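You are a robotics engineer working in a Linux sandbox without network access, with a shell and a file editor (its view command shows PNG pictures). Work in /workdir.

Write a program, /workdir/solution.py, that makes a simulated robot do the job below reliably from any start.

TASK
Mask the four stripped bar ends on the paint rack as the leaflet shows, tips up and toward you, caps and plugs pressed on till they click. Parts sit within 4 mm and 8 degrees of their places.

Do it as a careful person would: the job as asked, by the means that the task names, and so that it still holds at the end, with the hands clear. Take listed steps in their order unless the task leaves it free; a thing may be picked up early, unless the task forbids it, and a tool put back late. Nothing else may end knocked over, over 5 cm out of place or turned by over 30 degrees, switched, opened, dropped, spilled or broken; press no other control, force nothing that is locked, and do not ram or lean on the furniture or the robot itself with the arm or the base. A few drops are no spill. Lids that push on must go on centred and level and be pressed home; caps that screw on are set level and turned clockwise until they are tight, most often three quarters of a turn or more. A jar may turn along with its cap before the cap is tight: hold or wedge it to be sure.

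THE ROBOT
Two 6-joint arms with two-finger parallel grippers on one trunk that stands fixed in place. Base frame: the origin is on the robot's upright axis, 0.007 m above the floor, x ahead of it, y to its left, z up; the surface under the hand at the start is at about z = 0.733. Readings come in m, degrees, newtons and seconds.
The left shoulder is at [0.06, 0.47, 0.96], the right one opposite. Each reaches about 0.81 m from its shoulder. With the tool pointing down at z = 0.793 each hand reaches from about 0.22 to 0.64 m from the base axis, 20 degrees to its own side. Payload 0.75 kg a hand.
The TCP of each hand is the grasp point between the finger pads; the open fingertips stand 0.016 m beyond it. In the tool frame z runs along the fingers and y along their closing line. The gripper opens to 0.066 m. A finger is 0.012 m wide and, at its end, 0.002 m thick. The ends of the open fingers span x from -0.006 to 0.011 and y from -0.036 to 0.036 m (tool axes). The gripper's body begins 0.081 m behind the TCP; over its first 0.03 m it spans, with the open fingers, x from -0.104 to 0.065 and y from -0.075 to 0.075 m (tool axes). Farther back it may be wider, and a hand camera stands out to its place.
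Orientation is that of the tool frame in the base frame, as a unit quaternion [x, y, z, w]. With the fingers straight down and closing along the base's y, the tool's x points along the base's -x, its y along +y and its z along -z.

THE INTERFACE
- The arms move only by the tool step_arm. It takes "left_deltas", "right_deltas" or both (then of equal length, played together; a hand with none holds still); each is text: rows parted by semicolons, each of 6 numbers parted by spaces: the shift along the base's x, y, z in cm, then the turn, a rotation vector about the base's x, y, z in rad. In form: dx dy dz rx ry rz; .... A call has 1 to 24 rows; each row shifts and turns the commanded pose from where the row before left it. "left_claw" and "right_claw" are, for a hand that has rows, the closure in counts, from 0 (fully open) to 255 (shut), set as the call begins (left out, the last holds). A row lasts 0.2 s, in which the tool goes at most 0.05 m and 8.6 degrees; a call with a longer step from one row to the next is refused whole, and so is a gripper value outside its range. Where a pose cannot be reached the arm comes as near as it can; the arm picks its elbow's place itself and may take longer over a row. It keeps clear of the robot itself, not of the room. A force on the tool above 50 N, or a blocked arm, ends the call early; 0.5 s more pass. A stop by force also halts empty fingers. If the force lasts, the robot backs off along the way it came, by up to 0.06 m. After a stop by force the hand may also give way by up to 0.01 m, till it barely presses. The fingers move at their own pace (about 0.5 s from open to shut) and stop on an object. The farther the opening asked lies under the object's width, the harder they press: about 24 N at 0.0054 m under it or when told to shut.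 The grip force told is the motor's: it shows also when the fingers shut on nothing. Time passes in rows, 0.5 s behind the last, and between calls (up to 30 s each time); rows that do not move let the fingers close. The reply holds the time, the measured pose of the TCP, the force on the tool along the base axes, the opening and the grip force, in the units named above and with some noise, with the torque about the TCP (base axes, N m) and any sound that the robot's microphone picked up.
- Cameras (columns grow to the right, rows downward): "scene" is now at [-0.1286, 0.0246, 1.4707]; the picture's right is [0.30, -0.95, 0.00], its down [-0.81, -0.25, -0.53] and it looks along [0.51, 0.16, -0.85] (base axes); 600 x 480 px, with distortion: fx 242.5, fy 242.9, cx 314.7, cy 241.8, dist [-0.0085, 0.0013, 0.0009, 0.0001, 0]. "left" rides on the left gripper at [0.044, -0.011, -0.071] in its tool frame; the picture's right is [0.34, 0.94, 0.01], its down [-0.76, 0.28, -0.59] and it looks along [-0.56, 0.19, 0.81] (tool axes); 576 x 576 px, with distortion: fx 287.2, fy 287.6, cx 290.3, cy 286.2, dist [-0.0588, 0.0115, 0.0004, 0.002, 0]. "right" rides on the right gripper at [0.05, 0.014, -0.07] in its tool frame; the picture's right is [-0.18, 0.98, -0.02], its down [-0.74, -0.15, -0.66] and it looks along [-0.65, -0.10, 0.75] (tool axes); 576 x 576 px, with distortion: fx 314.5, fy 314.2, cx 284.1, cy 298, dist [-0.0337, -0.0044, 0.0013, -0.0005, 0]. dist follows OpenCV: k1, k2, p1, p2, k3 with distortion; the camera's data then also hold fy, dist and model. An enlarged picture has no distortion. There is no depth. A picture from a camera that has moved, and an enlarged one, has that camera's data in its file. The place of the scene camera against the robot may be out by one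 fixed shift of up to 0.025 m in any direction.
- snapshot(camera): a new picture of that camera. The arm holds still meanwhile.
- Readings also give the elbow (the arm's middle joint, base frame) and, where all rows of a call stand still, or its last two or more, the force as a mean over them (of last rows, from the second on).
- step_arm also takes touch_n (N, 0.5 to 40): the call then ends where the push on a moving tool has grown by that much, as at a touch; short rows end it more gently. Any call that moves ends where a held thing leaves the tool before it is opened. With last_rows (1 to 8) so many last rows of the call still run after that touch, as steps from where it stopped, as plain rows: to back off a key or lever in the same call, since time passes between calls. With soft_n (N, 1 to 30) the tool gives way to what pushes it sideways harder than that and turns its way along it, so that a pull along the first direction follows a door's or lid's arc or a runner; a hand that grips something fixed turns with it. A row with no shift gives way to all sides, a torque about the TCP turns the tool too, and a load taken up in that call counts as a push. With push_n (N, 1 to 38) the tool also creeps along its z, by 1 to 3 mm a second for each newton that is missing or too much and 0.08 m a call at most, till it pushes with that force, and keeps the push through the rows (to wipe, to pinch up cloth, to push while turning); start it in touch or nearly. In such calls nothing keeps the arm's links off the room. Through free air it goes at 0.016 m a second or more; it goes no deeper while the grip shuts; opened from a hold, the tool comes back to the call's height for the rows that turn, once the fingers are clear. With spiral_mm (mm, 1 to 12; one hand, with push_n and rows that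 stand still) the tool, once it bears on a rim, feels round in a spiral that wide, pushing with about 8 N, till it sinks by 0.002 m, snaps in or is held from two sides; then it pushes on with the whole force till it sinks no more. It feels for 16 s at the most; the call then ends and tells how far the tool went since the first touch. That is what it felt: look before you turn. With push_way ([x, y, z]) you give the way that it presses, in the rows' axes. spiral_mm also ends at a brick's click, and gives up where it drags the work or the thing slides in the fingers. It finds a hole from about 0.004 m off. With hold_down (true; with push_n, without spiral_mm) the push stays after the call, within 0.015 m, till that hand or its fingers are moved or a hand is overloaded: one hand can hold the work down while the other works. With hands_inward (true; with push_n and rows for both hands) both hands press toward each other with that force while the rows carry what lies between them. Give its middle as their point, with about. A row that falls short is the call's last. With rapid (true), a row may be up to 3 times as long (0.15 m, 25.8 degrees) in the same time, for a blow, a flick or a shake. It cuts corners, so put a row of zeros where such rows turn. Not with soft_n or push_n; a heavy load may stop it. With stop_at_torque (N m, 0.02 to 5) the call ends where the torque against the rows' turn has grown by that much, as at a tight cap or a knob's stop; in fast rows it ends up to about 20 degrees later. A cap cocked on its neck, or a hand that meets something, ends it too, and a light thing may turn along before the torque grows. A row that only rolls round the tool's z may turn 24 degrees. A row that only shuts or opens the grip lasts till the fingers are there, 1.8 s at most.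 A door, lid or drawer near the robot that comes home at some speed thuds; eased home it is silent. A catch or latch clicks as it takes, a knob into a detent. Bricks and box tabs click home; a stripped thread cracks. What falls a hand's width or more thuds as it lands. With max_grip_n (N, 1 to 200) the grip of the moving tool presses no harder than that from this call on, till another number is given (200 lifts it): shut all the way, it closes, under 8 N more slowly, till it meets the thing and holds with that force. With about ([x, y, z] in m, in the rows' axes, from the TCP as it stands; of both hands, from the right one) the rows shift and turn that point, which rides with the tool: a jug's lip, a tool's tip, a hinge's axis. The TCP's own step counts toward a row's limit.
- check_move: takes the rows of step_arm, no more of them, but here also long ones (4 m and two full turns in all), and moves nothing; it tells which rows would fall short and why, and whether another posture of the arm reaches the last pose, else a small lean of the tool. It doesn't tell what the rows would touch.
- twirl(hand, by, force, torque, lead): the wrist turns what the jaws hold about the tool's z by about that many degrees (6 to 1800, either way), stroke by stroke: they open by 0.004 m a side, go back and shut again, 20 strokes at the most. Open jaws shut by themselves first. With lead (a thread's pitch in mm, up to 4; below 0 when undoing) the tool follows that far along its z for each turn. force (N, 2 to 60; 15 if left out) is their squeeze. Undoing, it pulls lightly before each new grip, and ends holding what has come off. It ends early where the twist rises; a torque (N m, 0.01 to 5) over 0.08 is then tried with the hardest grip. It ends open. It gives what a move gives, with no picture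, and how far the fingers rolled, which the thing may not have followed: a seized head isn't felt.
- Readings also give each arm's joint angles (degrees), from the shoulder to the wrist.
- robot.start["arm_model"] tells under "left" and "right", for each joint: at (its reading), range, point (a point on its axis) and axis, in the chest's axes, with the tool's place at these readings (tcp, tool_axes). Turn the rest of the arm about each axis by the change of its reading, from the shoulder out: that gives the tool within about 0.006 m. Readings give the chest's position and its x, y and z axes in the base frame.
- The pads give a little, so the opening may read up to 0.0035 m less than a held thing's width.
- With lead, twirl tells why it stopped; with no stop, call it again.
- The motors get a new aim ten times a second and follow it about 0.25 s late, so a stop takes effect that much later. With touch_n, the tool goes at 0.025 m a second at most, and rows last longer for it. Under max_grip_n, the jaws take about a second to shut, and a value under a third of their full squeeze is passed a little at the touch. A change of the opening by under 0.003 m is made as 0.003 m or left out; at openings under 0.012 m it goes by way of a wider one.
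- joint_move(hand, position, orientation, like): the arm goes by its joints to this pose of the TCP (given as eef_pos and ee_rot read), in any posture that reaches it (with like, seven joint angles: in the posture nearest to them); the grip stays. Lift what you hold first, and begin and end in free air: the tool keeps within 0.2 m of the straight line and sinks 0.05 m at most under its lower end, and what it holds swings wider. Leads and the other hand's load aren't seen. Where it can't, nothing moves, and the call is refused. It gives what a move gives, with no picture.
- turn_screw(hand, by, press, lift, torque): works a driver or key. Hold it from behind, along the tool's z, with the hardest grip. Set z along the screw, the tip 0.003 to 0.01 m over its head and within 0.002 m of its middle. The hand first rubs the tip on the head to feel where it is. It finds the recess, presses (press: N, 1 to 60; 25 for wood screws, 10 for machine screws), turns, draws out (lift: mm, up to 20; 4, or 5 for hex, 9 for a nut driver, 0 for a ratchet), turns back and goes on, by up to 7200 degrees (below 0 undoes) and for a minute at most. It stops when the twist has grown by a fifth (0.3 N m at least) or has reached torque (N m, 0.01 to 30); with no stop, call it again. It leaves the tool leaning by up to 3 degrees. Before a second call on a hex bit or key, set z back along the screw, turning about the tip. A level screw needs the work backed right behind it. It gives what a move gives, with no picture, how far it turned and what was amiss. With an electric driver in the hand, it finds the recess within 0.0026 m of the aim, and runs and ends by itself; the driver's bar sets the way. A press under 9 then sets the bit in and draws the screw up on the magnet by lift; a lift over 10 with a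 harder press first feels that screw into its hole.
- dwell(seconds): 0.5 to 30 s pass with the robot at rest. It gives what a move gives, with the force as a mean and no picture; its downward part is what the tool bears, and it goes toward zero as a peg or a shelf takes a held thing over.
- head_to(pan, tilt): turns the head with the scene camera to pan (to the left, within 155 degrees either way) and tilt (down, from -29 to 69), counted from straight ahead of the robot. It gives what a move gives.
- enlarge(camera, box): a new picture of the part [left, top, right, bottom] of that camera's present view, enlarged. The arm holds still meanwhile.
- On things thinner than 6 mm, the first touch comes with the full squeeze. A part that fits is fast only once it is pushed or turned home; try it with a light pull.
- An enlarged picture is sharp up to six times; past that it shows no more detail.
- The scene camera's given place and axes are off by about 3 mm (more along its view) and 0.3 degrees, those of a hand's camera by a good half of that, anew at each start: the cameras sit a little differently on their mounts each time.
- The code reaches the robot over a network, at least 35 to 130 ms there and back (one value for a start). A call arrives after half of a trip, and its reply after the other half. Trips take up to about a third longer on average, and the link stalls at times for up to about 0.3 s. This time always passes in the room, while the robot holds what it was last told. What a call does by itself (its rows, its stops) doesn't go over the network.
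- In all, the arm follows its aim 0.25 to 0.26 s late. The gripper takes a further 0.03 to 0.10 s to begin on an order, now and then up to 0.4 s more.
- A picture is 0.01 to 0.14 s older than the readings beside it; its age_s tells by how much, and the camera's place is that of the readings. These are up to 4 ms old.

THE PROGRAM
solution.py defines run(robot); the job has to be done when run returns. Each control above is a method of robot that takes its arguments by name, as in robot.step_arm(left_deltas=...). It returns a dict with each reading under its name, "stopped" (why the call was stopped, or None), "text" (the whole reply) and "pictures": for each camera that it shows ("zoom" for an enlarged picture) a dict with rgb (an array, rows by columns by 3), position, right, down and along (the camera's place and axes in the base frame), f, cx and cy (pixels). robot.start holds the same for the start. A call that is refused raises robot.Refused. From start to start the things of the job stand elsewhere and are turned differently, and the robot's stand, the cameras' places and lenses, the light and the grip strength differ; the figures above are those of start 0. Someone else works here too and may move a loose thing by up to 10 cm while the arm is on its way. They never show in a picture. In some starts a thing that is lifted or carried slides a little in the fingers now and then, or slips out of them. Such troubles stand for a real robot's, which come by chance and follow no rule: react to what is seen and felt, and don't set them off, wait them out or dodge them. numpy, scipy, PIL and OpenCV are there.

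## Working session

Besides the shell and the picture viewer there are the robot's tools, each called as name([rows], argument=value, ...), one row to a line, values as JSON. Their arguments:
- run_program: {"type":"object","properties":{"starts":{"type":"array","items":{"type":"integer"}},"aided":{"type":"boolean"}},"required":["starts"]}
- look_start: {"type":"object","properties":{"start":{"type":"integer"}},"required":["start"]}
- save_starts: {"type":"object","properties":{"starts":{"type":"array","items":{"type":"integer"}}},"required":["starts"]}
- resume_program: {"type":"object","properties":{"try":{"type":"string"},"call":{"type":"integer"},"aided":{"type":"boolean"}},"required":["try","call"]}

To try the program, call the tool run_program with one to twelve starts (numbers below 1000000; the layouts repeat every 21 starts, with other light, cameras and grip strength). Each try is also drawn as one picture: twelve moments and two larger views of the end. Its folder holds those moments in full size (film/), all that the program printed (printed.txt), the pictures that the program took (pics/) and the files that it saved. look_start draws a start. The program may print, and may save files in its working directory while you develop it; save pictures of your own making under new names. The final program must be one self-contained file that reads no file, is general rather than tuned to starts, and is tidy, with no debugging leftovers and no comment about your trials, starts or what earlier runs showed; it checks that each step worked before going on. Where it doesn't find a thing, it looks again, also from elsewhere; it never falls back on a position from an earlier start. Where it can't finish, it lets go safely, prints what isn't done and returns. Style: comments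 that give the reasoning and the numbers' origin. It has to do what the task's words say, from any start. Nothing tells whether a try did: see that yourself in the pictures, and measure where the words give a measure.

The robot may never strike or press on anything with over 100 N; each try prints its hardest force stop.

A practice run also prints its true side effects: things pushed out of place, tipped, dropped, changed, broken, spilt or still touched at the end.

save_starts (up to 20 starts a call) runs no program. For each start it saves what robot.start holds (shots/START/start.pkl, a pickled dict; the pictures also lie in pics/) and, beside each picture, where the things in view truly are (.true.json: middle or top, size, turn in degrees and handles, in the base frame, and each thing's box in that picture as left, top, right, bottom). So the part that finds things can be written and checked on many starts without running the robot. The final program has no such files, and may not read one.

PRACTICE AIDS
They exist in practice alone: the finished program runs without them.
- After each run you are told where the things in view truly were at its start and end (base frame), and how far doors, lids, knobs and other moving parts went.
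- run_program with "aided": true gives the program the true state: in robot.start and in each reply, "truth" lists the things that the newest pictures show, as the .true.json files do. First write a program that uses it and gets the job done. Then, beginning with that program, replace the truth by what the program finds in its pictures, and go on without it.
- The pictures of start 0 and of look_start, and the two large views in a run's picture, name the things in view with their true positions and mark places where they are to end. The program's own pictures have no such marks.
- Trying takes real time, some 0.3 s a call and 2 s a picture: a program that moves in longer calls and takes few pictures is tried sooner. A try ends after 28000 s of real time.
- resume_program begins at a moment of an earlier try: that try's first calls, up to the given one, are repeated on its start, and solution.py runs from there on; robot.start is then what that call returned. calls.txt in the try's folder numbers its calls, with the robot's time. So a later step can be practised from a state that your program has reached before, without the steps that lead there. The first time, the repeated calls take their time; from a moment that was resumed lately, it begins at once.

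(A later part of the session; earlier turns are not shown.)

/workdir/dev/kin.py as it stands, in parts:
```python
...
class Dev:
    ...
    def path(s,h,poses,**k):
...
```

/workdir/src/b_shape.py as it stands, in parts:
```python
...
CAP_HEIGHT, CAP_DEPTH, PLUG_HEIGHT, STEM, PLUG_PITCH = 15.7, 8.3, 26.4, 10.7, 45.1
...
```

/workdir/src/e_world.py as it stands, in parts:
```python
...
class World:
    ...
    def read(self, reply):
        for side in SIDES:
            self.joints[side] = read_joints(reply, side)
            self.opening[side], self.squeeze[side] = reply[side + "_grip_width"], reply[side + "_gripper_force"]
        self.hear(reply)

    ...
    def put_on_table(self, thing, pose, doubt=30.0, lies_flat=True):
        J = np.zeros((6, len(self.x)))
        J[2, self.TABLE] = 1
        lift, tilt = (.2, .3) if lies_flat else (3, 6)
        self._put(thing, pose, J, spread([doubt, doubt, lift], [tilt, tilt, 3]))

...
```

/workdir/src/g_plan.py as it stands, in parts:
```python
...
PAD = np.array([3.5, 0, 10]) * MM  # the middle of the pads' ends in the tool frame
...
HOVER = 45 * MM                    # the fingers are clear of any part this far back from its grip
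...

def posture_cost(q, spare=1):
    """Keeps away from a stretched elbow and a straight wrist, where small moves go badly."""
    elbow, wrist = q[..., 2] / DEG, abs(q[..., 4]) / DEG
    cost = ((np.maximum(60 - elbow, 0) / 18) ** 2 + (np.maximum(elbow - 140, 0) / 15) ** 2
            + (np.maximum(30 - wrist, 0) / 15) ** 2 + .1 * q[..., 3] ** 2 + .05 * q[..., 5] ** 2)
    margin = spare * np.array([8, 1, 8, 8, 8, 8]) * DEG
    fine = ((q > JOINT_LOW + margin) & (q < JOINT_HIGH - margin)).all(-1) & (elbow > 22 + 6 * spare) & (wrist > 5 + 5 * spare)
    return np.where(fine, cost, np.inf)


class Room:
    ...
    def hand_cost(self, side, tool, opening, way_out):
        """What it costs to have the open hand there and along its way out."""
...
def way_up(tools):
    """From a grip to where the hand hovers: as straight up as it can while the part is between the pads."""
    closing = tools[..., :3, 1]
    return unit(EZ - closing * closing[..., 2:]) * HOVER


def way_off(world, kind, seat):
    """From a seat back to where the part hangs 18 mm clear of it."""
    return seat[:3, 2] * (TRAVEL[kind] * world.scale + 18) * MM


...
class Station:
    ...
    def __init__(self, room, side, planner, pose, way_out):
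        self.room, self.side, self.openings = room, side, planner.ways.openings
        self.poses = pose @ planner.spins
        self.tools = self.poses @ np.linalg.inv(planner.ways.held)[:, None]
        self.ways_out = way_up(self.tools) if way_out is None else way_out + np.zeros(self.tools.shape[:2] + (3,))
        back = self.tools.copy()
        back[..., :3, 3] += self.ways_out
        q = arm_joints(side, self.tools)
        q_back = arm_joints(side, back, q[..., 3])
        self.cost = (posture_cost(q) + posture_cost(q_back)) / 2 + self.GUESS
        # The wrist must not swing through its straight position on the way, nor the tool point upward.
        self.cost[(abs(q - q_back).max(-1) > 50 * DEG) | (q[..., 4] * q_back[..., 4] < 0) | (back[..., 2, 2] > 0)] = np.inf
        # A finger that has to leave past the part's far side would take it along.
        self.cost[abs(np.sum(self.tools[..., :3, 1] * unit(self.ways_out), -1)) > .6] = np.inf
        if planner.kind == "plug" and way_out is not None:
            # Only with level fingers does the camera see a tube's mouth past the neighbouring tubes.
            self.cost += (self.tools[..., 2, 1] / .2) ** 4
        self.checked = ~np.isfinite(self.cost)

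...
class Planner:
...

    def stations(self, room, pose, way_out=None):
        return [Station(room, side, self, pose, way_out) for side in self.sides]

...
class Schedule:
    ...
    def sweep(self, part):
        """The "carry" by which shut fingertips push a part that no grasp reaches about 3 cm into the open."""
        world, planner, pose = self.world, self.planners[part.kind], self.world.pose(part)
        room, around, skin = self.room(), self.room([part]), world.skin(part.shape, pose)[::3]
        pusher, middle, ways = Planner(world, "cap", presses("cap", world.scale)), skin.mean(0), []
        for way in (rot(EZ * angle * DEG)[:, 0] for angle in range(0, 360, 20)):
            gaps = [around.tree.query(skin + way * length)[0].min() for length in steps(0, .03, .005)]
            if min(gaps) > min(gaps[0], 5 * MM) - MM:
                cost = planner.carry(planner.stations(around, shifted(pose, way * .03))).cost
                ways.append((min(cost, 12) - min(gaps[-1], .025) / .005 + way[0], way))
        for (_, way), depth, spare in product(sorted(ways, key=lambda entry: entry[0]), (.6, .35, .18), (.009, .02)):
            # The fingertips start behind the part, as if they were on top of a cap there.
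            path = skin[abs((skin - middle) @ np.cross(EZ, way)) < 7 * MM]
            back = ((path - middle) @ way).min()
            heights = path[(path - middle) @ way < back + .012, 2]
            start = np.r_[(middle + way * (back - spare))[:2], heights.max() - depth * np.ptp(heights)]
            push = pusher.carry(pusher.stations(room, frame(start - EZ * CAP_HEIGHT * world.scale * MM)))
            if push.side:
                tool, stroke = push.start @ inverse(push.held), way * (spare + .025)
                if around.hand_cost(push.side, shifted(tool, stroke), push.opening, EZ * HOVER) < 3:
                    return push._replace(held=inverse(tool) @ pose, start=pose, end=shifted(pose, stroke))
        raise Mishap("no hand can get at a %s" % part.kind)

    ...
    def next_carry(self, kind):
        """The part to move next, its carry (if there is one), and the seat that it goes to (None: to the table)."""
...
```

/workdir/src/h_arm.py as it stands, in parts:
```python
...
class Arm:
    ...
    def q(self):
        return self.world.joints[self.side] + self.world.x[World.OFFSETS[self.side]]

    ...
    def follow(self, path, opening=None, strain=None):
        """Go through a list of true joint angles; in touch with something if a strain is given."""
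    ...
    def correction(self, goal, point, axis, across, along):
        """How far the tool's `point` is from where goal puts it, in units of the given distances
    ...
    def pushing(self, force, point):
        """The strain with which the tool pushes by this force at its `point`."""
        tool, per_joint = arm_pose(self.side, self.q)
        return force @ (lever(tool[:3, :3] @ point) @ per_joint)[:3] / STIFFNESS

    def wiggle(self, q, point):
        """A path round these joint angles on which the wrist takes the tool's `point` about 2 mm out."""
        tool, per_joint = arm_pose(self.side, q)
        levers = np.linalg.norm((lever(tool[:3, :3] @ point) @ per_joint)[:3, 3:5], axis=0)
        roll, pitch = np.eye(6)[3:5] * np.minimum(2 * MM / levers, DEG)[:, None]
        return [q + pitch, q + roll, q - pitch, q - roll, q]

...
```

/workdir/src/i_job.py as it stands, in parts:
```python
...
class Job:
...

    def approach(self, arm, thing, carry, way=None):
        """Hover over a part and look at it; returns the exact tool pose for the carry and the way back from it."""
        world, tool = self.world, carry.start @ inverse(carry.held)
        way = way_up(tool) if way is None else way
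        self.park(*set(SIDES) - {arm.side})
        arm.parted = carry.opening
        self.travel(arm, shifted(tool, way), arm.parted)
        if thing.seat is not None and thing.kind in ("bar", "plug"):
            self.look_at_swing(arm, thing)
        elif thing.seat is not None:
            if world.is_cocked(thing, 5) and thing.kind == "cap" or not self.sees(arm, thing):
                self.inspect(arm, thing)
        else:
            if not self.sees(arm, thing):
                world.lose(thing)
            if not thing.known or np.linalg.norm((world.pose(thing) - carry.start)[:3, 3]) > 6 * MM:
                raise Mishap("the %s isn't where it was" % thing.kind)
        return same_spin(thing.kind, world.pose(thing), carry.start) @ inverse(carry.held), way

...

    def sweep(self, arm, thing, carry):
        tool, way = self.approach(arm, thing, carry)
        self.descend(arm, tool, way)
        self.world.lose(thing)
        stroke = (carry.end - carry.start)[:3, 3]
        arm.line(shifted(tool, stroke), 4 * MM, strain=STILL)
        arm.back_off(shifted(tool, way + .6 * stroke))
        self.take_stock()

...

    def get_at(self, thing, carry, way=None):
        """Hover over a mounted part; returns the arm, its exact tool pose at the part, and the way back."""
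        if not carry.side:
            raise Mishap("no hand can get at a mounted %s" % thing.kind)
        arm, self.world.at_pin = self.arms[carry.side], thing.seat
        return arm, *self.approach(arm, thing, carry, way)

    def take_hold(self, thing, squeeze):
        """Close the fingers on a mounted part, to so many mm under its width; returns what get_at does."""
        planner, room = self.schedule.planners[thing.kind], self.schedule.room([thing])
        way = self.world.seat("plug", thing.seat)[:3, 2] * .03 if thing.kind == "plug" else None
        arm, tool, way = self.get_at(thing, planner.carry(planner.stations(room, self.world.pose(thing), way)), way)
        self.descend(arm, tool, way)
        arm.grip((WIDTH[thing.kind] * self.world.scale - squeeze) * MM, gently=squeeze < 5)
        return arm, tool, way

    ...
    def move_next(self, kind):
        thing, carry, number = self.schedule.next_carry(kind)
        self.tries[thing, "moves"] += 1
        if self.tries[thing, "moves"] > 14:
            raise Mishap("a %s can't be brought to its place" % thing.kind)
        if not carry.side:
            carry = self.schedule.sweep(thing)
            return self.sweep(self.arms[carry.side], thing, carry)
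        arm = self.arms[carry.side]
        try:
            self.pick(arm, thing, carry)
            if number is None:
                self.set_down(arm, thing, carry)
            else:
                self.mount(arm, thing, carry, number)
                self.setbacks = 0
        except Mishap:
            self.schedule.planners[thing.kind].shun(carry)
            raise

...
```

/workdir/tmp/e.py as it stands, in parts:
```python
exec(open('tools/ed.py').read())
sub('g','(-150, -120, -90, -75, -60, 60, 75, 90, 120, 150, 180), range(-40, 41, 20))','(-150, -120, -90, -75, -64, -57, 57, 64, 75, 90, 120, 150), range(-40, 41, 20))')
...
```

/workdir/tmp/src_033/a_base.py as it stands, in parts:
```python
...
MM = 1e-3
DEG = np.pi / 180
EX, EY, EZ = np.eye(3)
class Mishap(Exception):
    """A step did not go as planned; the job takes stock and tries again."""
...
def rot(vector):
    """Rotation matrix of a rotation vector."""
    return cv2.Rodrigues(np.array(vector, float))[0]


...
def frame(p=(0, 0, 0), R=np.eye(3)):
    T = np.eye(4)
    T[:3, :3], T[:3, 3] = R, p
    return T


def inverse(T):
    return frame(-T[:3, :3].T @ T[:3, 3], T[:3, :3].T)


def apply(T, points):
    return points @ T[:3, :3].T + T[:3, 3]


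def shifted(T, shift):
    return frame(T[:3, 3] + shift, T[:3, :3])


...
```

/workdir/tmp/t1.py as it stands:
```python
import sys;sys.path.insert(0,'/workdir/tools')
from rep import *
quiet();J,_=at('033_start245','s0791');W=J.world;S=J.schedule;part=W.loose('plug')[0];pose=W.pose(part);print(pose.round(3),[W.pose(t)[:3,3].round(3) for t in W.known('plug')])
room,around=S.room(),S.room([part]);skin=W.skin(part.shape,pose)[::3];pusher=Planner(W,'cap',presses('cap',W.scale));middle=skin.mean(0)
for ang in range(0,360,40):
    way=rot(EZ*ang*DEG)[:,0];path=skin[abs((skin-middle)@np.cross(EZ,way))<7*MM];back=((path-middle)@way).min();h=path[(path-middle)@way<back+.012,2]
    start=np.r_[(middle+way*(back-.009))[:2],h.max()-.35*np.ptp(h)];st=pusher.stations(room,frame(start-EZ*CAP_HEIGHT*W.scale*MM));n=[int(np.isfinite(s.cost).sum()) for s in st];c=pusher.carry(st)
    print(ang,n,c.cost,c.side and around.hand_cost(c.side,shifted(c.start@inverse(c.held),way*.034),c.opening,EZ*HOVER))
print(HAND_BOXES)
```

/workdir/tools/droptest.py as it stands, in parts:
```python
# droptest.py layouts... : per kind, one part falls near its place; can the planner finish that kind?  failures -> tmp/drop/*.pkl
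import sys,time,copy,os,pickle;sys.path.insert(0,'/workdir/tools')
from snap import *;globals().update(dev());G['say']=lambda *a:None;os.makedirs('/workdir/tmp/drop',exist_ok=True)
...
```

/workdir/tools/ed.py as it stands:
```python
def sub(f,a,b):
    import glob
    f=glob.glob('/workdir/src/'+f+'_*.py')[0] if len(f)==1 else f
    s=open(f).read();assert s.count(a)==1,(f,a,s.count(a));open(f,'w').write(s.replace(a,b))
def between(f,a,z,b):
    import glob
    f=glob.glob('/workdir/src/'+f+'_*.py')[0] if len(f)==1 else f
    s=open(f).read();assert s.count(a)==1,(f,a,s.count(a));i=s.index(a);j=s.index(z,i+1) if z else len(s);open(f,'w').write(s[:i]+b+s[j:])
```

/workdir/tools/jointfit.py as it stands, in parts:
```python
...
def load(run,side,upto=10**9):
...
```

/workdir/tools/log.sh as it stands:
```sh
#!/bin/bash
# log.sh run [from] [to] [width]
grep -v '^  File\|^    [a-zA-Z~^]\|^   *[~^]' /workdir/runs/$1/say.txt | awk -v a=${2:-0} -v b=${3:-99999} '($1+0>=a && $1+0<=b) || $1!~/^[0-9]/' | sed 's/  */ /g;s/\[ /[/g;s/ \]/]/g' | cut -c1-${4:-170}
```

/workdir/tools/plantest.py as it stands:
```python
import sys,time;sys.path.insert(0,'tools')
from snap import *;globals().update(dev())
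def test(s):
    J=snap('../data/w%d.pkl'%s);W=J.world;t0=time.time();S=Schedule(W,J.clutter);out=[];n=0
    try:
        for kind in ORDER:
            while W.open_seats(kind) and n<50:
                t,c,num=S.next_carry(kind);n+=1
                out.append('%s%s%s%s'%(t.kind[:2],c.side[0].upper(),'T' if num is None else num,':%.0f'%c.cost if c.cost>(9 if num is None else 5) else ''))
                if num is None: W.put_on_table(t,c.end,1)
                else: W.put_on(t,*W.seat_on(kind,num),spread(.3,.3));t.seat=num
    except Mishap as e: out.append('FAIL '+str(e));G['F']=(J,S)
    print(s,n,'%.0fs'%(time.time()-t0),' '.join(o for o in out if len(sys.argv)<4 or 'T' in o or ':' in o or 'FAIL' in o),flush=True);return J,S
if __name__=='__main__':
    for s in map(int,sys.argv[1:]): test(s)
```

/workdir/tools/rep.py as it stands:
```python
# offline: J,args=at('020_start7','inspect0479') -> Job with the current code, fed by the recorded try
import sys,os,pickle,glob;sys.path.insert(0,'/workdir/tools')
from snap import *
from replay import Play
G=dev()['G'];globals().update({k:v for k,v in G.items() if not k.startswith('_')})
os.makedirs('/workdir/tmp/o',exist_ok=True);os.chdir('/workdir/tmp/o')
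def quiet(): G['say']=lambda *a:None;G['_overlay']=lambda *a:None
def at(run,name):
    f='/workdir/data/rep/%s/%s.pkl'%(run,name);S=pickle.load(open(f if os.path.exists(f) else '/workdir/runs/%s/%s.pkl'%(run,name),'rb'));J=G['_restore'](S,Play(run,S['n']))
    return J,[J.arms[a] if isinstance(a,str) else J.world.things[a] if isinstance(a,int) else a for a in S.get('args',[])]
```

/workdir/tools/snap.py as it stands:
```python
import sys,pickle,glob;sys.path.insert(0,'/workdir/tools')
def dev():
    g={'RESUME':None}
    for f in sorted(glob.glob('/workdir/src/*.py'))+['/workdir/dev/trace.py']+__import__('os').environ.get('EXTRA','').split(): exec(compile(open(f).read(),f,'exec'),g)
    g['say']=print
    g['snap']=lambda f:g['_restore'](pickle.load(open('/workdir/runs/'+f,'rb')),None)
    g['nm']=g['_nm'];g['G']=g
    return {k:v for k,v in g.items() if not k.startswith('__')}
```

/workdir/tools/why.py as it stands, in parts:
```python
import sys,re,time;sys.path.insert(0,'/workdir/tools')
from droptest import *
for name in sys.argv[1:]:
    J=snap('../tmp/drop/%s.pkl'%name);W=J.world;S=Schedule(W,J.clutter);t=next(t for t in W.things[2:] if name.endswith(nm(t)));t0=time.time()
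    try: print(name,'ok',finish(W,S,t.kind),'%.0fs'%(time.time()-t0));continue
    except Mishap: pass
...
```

View /workdir/tmp/v.png

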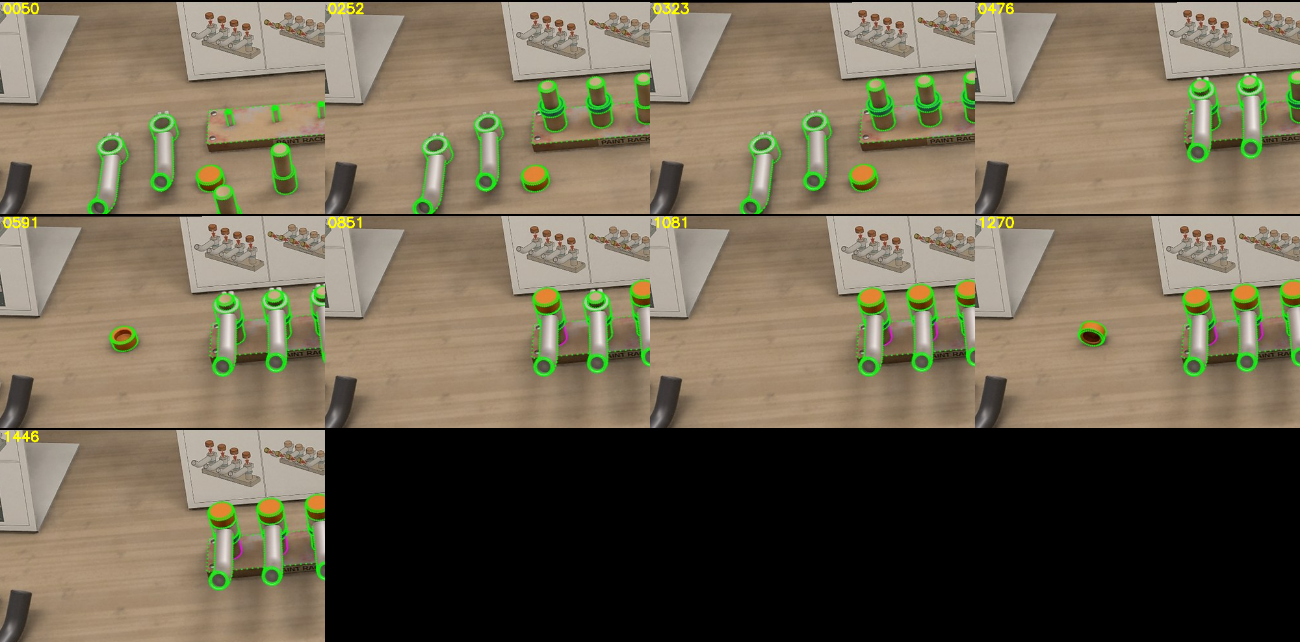

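```bash
cd /workdir && sed -i 's/^room,around=/G["way_up"]=lambda t:-t[...,:3,2]*HOVER\nroom,around=/;s/^print(HAND_BOXES)//;s/range(0,360,40)/range(60,301,20)/;s/;print(pose.round.*//' tmp/t1.py; export OMP_NUM_THREADS=1; timeout 300 python -u tmp/t1.py | tr '\n' '|'; python - <<'E'
import cv2,glob,numpy as np
ims=[]
for n in '0050 0252 0451 0509 0851 1171 1446 1536'.split():
    im=cv2.imread('/workdir/runs/033_start247/o%s.jpg'%n)[:600,800:1690];cv2.putText(im,n,(4,40),0,1.4,(0,255,255),3);ims.append(cv2.resize(im,None,fx=.38,fy=.38,interpolation=cv2.INTER_AREA))
cv2.imwrite('/workdir/tmp/v.png',np.vstack([np.hstack(ims[i:i+4]) for i in range(0,len(ims),4)]))
E
```

```text
60 [74, 78] 3.257509317171152 inf|80 [63, 77] 3.3580673049100556 inf|100 [55, 68] 3.474597084060204 inf|120 [50, 57] 3.9095538580864115 inf|140 [50, 49] inf None|160 [50, 42] inf None|180 [63, 40] inf None|200 [72, 32] inf None|220 [74, 28] inf None|240 [86, 27] inf None|260 [99, 30] inf None|280 [111, 36] 5.320163707920656 inf|300 [116, 45] 3.4946540573070055 inf|
```

View /workdir/tmp/v.png

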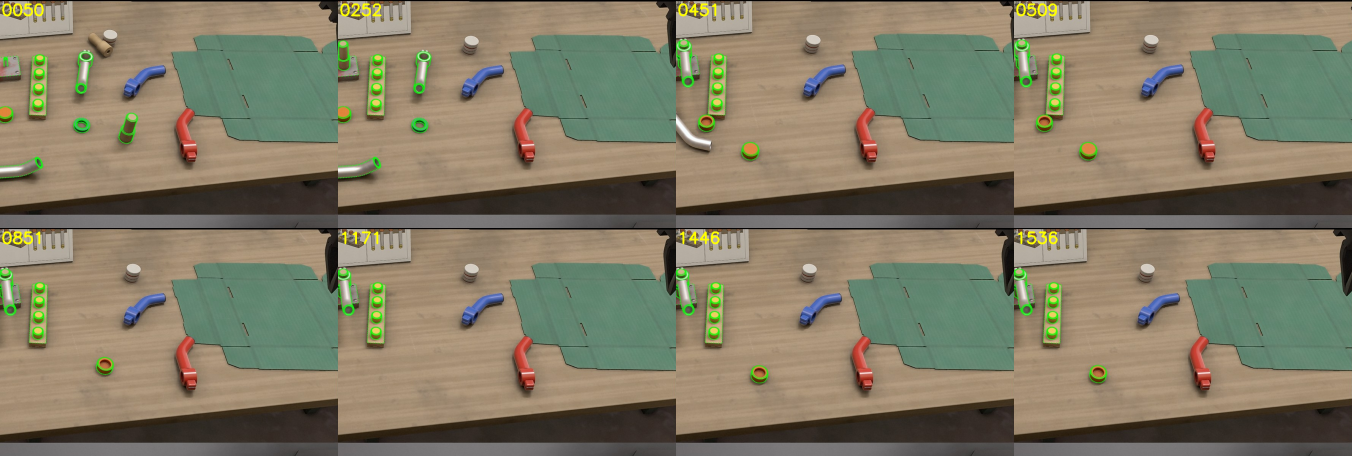

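```bash
cd /workdir && grep -E "sweep|PLAN \(spindle2" runs/033_start247/say.txt | sed 's/  */ /g' | cut -c1-160; for a in "242 113 118" "246 286 291" "247 462 468"; do set -- $a; tools/log.sh 033_start$1 $2 $3 150 | grep -E "travel|line|settle|grip" | tail -3; done
```

```text
 33 77.4 PLAN (spindle2,carry(right 2.2 pitch 48 from [ 0.59 -0.197 0.748] to [0.571 0.03 0.766]),0) cpu 0.6
 125 221.5 PLAN (spindle2,carry(right 5.2 pitch 124 from [ 0.621 -0.21 0.761] to [ 0.354 -0.174 0.763]),None) cpu 27.9
 145 287.7 PLAN (spindle2,carry(left 2.2 pitch -56 from [ 0.353 -0.175 0.763] to [0.565 0.09 0.765]),1) cpu 1.5
 115 199.6 travel right [0.333 0.068 0.842] [-1.4 -0.6 -0.8] [0.2 0.1 -0.5] q [72. 50. 59. -33. 62. -100.] cpu 0.0
 117 201.3 line [0.334 0.0689 0.8329] [0.3 2.7 0.5] [-0.1 -0. 0.4] F [-5.3 -19.9 1.8] w 30.1/0.0
 286 465.8 line [0.5817 -0.0304 0.8693] [1.8 -1. -2.8] [-0.3 -0.1 0.1] F [0.7 1.6 -8.6] w 21.8/0.0
 289 474.6 travel right [0.303 -0.274 0.805] [-1.5 1. 4.4] [0.1 -0.1 -0.3] q [67. 18. 143. -83. 47. 154.] cpu 0.1
 465 814.3 settle 0 [-0.3 -0.6 -0.1] [0.3 0.3 0.2] q [77. 55. 72. -72. 39. 33.]
 466 815.9 line [0.3118 0.1103 0.7762] [-0.5 -0.2 -0.8] [0. -0.1 0.1] F [-2.9 -16.5 6.5] w 19.9/31.9
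 467 817.0 grip 31.2 F [-3.2 -16.7 6.8] w 31.1/0.1
```

```bash
cd /workdir && python - <<'E'
import glob,pickle,numpy as np,sys
np.set_printoptions(suppress=True,linewidth=200,precision=0)
ok=[];bad=[]
for f in sorted(glob.glob('runs/0[23]*/log.pkl')):
    for nm,k,r in pickle.load(open(f,'rb')):
        if nm!='step_arm': continue
        s='left' if 'left_deltas' in k else 'right';q=np.array(r[s+'_joint angles'])*([-1,1,1,1,-1,1,-1] if s=='left' else 1);e=np.array(r[s+'_elbow'])*1000
        (bad if "robot's body" in r['text'] else ok).append(np.r_[q,e[0],abs(e[1]),e[2]])
ok=np.array(ok);print(len(ok));print(np.array(bad))
for lo in(60,64,68,72,76): m=ok[(ok[:,0]>lo)&(ok[:,0]<=lo+4)];print(lo,len(m),len(m) and np.percentile(m[:,1],[50,90,100]))
print(np.percentile(ok[:,3],[99,99.9,100]))
E
```

```text
26539
[[  68.   27.    0.  142.  -91.   46.  163.  132.  295. 1201.]
 [  75.   53.    0.   59.  -36.   59.  -96.  132.  203. 1091.]
 [  67.   27.    0.  142.  -92.   46.  163.  133.  295. 1200.]
 [  79.   56.    0.   72.  -75.   38.   33.  115.  194. 1080.]]
60 398 [50. 62. 69.]
64 264 [56. 67. 70.]
68 246 [59. 65. 67.]
72 31 [59. 61. 63.]
76 4 [55. 56. 56.]
[139. 143. 146.]
```

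```bash
cd /workdir && python - <<'E'
exec(open('tools/ed.py').read())
between('g','def posture_cost','    margin = spare','''def posture_cost(q, spare=1):
    """Keeps away from a stretched elbow and a straight wrist, where small moves go badly, and from the robot's own body."""
    turn, elbow, wrist = abs(q[..., 0]) / DEG, q[..., 2] / DEG, abs(q[..., 4]) / DEG
    beyond = (60 - elbow) / 18, (30 - wrist) / 15, (elbow - 135) / 8, (turn - 68) / 4
    cost = (np.maximum(beyond, 0) ** 2).sum(0) + .1 * q[..., 3] ** 2 + .05 * q[..., 5] ** 2
''')
sub('g','''def way_off(world, kind, seat):''','''def way_back(tools):
    """Out along the fingers, from under whatever hangs over them."""
    return -tools[..., :3, 2] * HOVER


def way_off(world, kind, seat):''')
sub('g','self.ways_out = way_up(self.tools) if way_out is None else','self.ways_out = way_out(self.tools) if callable(way_out) else')
sub('g','if planner.kind == "plug" and way_out is not None:','if planner.kind == "plug" and not callable(way_out):')
sub('g','def stations(self, room, pose, way_out=None):','def stations(self, room, pose, way_out=way_up):')
sub('g','''that no grasp reaches about 3 cm into the open."""''','''that no grasp reaches about 3 cm into the open, and their way out."""''')
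between('g','        for (_, way), depth, spare in product(sorted','            # The fingertips start','''        ways.sort(key=lambda entry: entry[0])
        for (_, way), way_out, depth, spare in product(ways, (way_up, way_back), (.6, .35, .18), (.009, .02)):
''')
between('g','            push = pusher.carry(pusher.stations','        raise Mishap("no hand can get at a %s"','''            push = pusher.carry(pusher.stations(room, frame(start - EZ * CAP_HEIGHT * world.scale * MM), way_out))
            if push.side:
                tool, stroke = push.start @ inverse(push.held), way * (spare + .025)
                if around.hand_cost(push.side, shifted(tool, stroke), push.opening, way_out(tool)) < 3:
                    return push._replace(held=inverse(tool) @ pose, start=pose, end=shifted(pose, stroke)), way_out(tool)
''')
sub('i','''            carry = self.schedule.sweep(thing)
            return self.sweep(self.arms[carry.side], thing, carry)
''','''            return self.sweep(thing)
''')
sub('i','''    def sweep(self, arm, thing, carry):
        tool, way = self.approach(arm, thing, carry)
''','''    def sweep(self, thing):
        carry, way = self.schedule.sweep(thing)
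        arm = self.arms[carry.side]
        tool, way = self.approach(arm, thing, carry, way)
''')
sub('i','''    def approach(self, arm, thing, carry, way=None):''','''    def approach(self, arm, thing, carry, way=way_up):''')
sub('i','way = way_up(tool) if way is None else way','way = way(tool) if callable(way) else way')
sub('i','def get_at(self, thing, carry, way=None):','def get_at(self, thing, carry, way):')
sub('i','* .03 if thing.kind == "plug" else None','* .03 if thing.kind == "plug" else way_up')
E
grep -n "stations(" src/*.py tools/why.py tools/plantest.py tools/droptest.py | grep None | cut -c1-160
cat > tmp/t1.py <<'E'
import sys,time;sys.path.insert(0,'/workdir/tools')
from rep import *
quiet()
for run,n in(('033_start245','s0791'),('033_start246','s0769')):
  J,_=at(run,n);W=J.world;S=J.schedule
  for i in range(4):
    t=time.time();part,c,num=S.next_carry('plug');print(run,G['_s']((part,c,num)),'%.0fs'%(time.time()-t))
    if c.side: break
    c,w=S.sweep(part);print('  sweep',G['_s'](c),w.round(3),'%.0fs'%(time.time()-t));W.put_on_table(part,c.end,1,False)
E
export OMP_NUM_THREADS=1; timeout 400 python -u tmp/t1.py 2>&1 | tail -14
```

```text
033_start245 (plug3,none,None) 13s
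  sweep carry(right 4.6 pitch -36 from [0.532 0.031 0.749] to [0.526 0.064 0.749]) [-0.035 -0.012  0.025] 120s
033_start245 (plug3,none,None) 12s
  sweep carry(right 5.0 pitch -39 from [0.526 0.064 0.749] to [0.521 0.098 0.749]) [-0.036 -0.008  0.025] 115s
033_start245 (plug3,none,None) 11s
  sweep carry(left 4.4 pitch -39 from [0.521 0.098 0.749] to [0.515 0.131 0.749]) [-0.036 -0.008  0.025] 120s
033_start245 (plug3,none,None) 10s
```

```bash
cd /workdir && export OMP_NUM_THREADS=1; sed -i "s/('033_start245','s0791'),('033_start246','s0769')/('033_start246','s0769'),/" tmp/t1.py; timeout 200 python -u tmp/t1.py 2>&1 | tail -6; for f in runs/0[23]*/say.txt; do grep -A28 "reseat bar" $f | grep -E "slide|inspect bar|MISHAP" | sed "s/  */ /g;s|^|${f:5:12}|" | cut -c1-170 | head -4; done; grep -h "inspect bar" runs/0{27,28,33}*/say.txt | awk '{printf "%d\n",$6}' | sort -n | uniq -c | tr '\n' ';'
```

```text
033_start246 (plug3,none,None) 16s
  sweep carry(left 0.7 pitch -78 from [ 0.358 -0.014  0.749] to [0.332 0.008 0.749]) [0.    0.    0.045] 19s
033_start246 (plug3,carry(left 3.5 pitch -72 from [0.332 0.008 0.749] to [0.466 0.072 0.819]),3) 0s
020_start1/s 345 576.5 slide 3.5/0.2 3.4/0.2 3.1/0.7* 2.4/0.8* 2.0/0.7* 1.7/0.6*
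020_start1/s 349 581.7 inspect bar0 proud 0.5 home True owed 0 skew [0.8]
020_start7/s 626 1039.9 inspect bar3 proud 1.8 home True owed 0 skew [-0.9]
020_start7/s 639 1066.7 inspect bar1 proud 2.2 home True owed 0 skew [0.0]
020_start7/s 790 1301.7 inspect bar2 proud 0.3 home True owed 0 skew [0.2]
020_start7/s 806 1324.9 inspect bar3 proud -1.1 home True owed 0 skew [0.3]
021_start10/ 845 1362.2 inspect bar3 proud 0.5 home True owed 0 skew [-0.4]
021_start11/ 907 1372.3 inspect bar1 proud 1.0 home True owed 1 skew [-0.1]
021_start11/ 947 1433.0 inspect bar3 proud 2.2 home True owed 0 skew [-0.8]
021_start11/ 965 1462.3 inspect bar0 proud 3.5 home False owed 0 skew [-0.5]
021_start11/ 976 1479.4 slide 2.8/0.7 1.9/1.3* 1.9/1.2* 0.8/1.1*
021_start13/ 844 1297.8 inspect bar2 proud 1.6 home True owed 0 skew [-0.2]
021_start13/ 862 1328.3 MISHAP the bar doesn't show on its seat
021_start13/ 880 1356.6 slide 16.2/1.0 5.7/1.4 5.6/1.3
021_start13/ 880 1356.6 MISHAP the right arm was stopped in row 3 (right hand): the held thing left the tool; the commanded pose is now the measured one
021_start14/ 746 1156.7 inspect bar1 proud -1.2 home True owed 0 skew [-1.7]
021_start15/ 722 1089.5 inspect bar0 proud 1.5 home True owed 0 skew [-0.1]
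021_start16/ 816 1301.2 inspect bar3 proud 0.8 home True owed 0 skew [0.9]
021_start16/ 836 1332.7 inspect bar1 proud 3.9 home False owed 0 skew [0.3]
021_start16/ 848 1352.2 slide 3.3/0.3 2.0/1.1* 1.9/1.3* 1.7/1.3* 0.4/1.5*
021_start16/ 852 1357.2 inspect bar1 proud 5.0 home False owed 0 skew [0.5]
021_start17/ 509 806.5 slide 15.1/1.1 12.8/1.1 6.6/0.8 0.7/1.0
021_start17/ 512 810.6 inspect bar0 proud 2.9 home False owed 0 skew [-0.4]
021_start17/ 521 824.8 slide 1.2/0.8 0.7/1.0
021_start17/ 524 828.5 inspect bar0 proud 2.4 home True owed 0 skew [0.0]
021_start9/s 413 652.7 slide 7.4/0.9 5.8/1.6 1.9/0.7 1.9/0.7 0.8/1.0*
021_start9/s 417 658.3 inspect bar3 proud 1.7 home True owed 0 skew [0.8]
021_start9/s 494 795.4 inspect bar1 proud 2.1 home True owed 0 skew [-0.3]
021_start9/s 937 1461.2 inspect bar0 proud 0.6 home True owed 0 skew [0.6]
027_start302 482 820.1 slide 14.0/0.5 12.9/0.3 12.8/0.5 12.8/0.9* 11.8/1.2* 11.6/1.4* 10.7/1.6* 10.1/1.5* 9.7/1.5*
027_start302 486 824.7 inspect bar3 proud 13.7 home False owed 0 skew [-1.8]
027_start302 503 849.5 slide 15.6/1.2 13.0/1.3* 11.7/1.4* 10.4/1.0* 9.5/1.5* 8.2/1.4* 2.0/1.3* 1.1/1.2* 1.1/1.3* 1.1/1.4* 0.5/1.6*
027_start302 507 854.2 inspect bar3 proud 1.3 home True owed 0 skew [-0.1]
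027_start304 403 648.6 slide 6.5/1.3 2.3/1.0 2.0/1.2 0.3/0.4*
027_start304 407 653.3 inspect bar0 proud 0.7 home True owed 0 skew [-1.2]
027_start310 458 761.4 slide 19.1/0.1 11.7/0.6 3.8/0.9 3.7/0.4 -0.9/0.7*
027_start310 462 766.0 inspect bar2 proud 0.8 home True owed 0 skew [0.0]
028_start234 355 565.2 slide 2.9/1.3 0.9/0.8
028_start234 358 569.2 inspect bar0 proud 1.8 home True owed 0 skew [-3.5]
033_start240 487 859.1 slide 11.7/1.6 10.7/1.3* 10.4/1.0* 8.6/0.4* 8.0/0.5* 3.7/1.1* -7.6/4.3*
033_start240 488 860.1 MISHAP the left arm was stopped in row 1 (left hand): the held thing left the tool; the commanded pose is now the measured one
033_start240 489 861.7 MISHAP the left arm was stopped in row 5 (left hand): the force on the tool passed its limit at 50 N (the readings are from after the stop); the co
033_start240 519 909.4 slide 6.6/1.2 3.9/0.4* 3.4/0.5* -0.4/1.5*
     19 0;     45 1;     13 2;      1 3;      1 7;      1 11;      1 12;      1 13;      1 16;
```

```bash
cd /workdir && export OMP_NUM_THREADS=1; time timeout 575 python -u tools/plantest.py $(seq 0 19) 2>&1 | grep -v PLAN | cut -c1-150 | tail -24
```

```text
0 21 47s plRT
1 21 7s baRT plL2:5
2 21 12s caRT
3 23 26s caRT baLT caLT
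4 23 30s caRT caRT baL3:6 baLT
5 23 18s caLT baR0:5 caR0:6 plRT plRT
6 23 23s caRT caRT baLT
7 23 23s caRT caLT plLT
8 25 30s coRT caRT caLT baLT plLT
Traceback (most recent call last):
  File "/workdir/tools/plantest.py", line 15, in <module>
    for s in map(int,sys.argv[1:]): test(s)
                                    ~~~~^^^
  File "/workdir/tools/plantest.py", line 9, in test
    out.append('%s%s%s%s'%(t.kind[:2],c.side[0].upper(),'T' if num is None else num,':%.0f'%c.cost if c.cost>(9 if num is None else 5) else ''))
                                      ~~~~~~^^^
TypeError: 'NoneType' object is not subscriptable
real	4m32.449s
user	4m28.550s
sys	0m1.260s
```

```bash
cd /workdir && python - <<'E'
exec(open('tools/ed.py').read())
between('i','''        Steps are short till it is past the chamfers.''','''    def push_in''','''        Steps are short till it is past the chamfers. Each time it stalls it is wiggled, under 1.5 N more.
        A part that is held off its axis jams like a drawer, so the grip's side is then raised by 3 in 100.
        """
        stalls, jams, before, step = 0, 0, np.inf, 0
        origin = apply(home, point)
        hinge = np.cross(apply(home, PAD) - origin, axis) / (50 * MM)
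        while True:
            left = (apply(arm.tool, point) - origin) @ axis
            entered = left < travel - min(5 * MM, .6 * (travel - end))
            stalled = before - left < .25 * step
            stalls, jams = stalls + stalled, jams + (stalled and entered and left > end + 3 * MM)
            if left < end + .9 * MM or stalls > patience + entered:
                return entered
            before, step = left, min(left - end, 7 * MM if entered else 3.5 * MM)
            goal = frame(origin + axis * (left - step), rot(.03 * jams * hinge)) @ frame(-origin) @ home
            q = arm.correction(goal, point, axis, (1.2 if entered else .6) * MM, .7 * MM)[1]
            arm.follow(arm.wiggle(q, point) if stalled else [q], strain=arm.pushing(-axis * 1.5 * stalls, point))

''')
E
cat tools/plantest.py; grep -E "slide|PLAN|inspect bar" runs/027_start302/say.txt runs/027_start310/say.txt runs/027_start304/say.txt | grep -B3 -E "inspect bar. proud (1[0-9]|7)\." | sed 's/  */ /g' | cut -c10-190
```

```text
import sys,time;sys.path.insert(0,'tools')
from snap import *;globals().update(dev())
def test(s):
    J=snap('../data/w%d.pkl'%s);W=J.world;t0=time.time();S=Schedule(W,J.clutter);out=[];n=0
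    try:
        for kind in ORDER:
            while W.open_seats(kind) and n<50:
                t,c,num=S.next_carry(kind);n+=1
                out.append('%s%s%s%s'%(t.kind[:2],c.side[0].upper(),'T' if num is None else num,':%.0f'%c.cost if c.cost>(9 if num is None else 5) else ''))
                if num is None: W.put_on_table(t,c.end,1)
                else: W.put_on(t,*W.seat_on(kind,num),spread(.3,.3));t.seat=num
    except Mishap as e: out.append('FAIL '+str(e));G['F']=(J,S)
    print(s,n,'%.0fs'%(time.time()-t0),' '.join(o for o in out if len(sys.argv)<4 or 'T' in o or ':' in o or 'FAIL' in o),flush=True);return J,S
if __name__=='__main__':
    for s in map(int,sys.argv[1:]): test(s)
start302/say.txt: 431 734.9 PLAN (bar3,carry(right 1.6 pitch -16 from [ 0.594 -0.2 0.737] to [ 0.581 -0.102 0.794]),0) cpu 0.3
start302/say.txt: 453 776.4 slide 34.4/1.6 32.4/1.4 30.4/0.8 26.5/0.4 26.4/0.4 26.5/0.6* 25.1/0.7*
start302/say.txt: 462 790.2 slide 20.3/1.4 17.4/2.3 17.4/2.6 17.1/2.4* 16.1/2.4* 15.3/2.5* 14.7/2.5* 13.9/2.8*
start302/say.txt: 466 795.0 inspect bar3 proud 16.4 home False owed 0 skew [-1.0]
start302/say.txt: 482 820.1 slide 14.0/0.5 12.9/0.3 12.8/0.5 12.8/0.9* 11.8/1.2* 11.6/1.4* 10.7/1.6* 10.1/1.5* 9.7/1.5*
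start302/say.txt: 486 824.7 inspect bar3 proud 13.7 home False owed 0 skew [-1.8]

start304/say.txt: 357 576.0 PLAN (bar0,carry(left 2.7 pitch -32 from [0.4 0.24 0.745] to [0.608 0.002 0.798]),2) cpu 0.7
start304/say.txt: 376 606.0 slide 29.4/0.5 25.4/1.4 24.3/0.8
start304/say.txt: 386 621.1 slide 13.8/1.0 12.8/1.7 10.3/2.7* 10.0/3.1* 9.2/3.4* 7.3/2.5* 7.2/2.6* 6.5/2.6* 5.6/2.4*
start304/say.txt: 390 625.9 inspect bar0 proud 11.6 home False owed 0 skew [0.6]
```

```bash
cd /workdir && ls && wc -l src/*.py && cat tools/plantest.py
```

```text
data
dev
pics
runs
shots
solution.py
src
start0
tmp
tools
   134 src/a_base.py
   171 src/b_shape.py
    81 src/c_robot.py
   185 src/d_picture.py
   404 src/e_world.py
   356 src/f_search.py
   534 src/g_plan.py
   239 src/h_arm.py
   642 src/i_job.py
  2746 total
import sys,time;sys.path.insert(0,'tools')
from snap import *;globals().update(dev())
def test(s):
    J=snap('../data/w%d.pkl'%s);W=J.world;t0=time.time();S=Schedule(W,J.clutter);out=[];n=0
    try:
        for kind in ORDER:
            while W.open_seats(kind) and n<50:
                t,c,num=S.next_carry(kind);n+=1
                out.append('%s%s%s%s'%(t.kind[:2],c.side[0].upper(),'T' if num is None else num,':%.0f'%c.cost if c.cost>(9 if num is None else 5) else ''))
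                if num is None: W.put_on_table(t,c.end,1)
                else: W.put_on(t,*W.seat_on(kind,num),spread(.3,.3));t.seat=num
    except Mishap as e: out.append('FAIL '+str(e));G['F']=(J,S)
    print(s,n,'%.0fs'%(time.time()-t0),' '.join(o for o in out if len(sys.argv)<4 or 'T' in o or ':' in o or 'FAIL' in o),flush=True);return J,S
if __name__=='__main__':
    for s in map(int,sys.argv[1:]): test(s)
```

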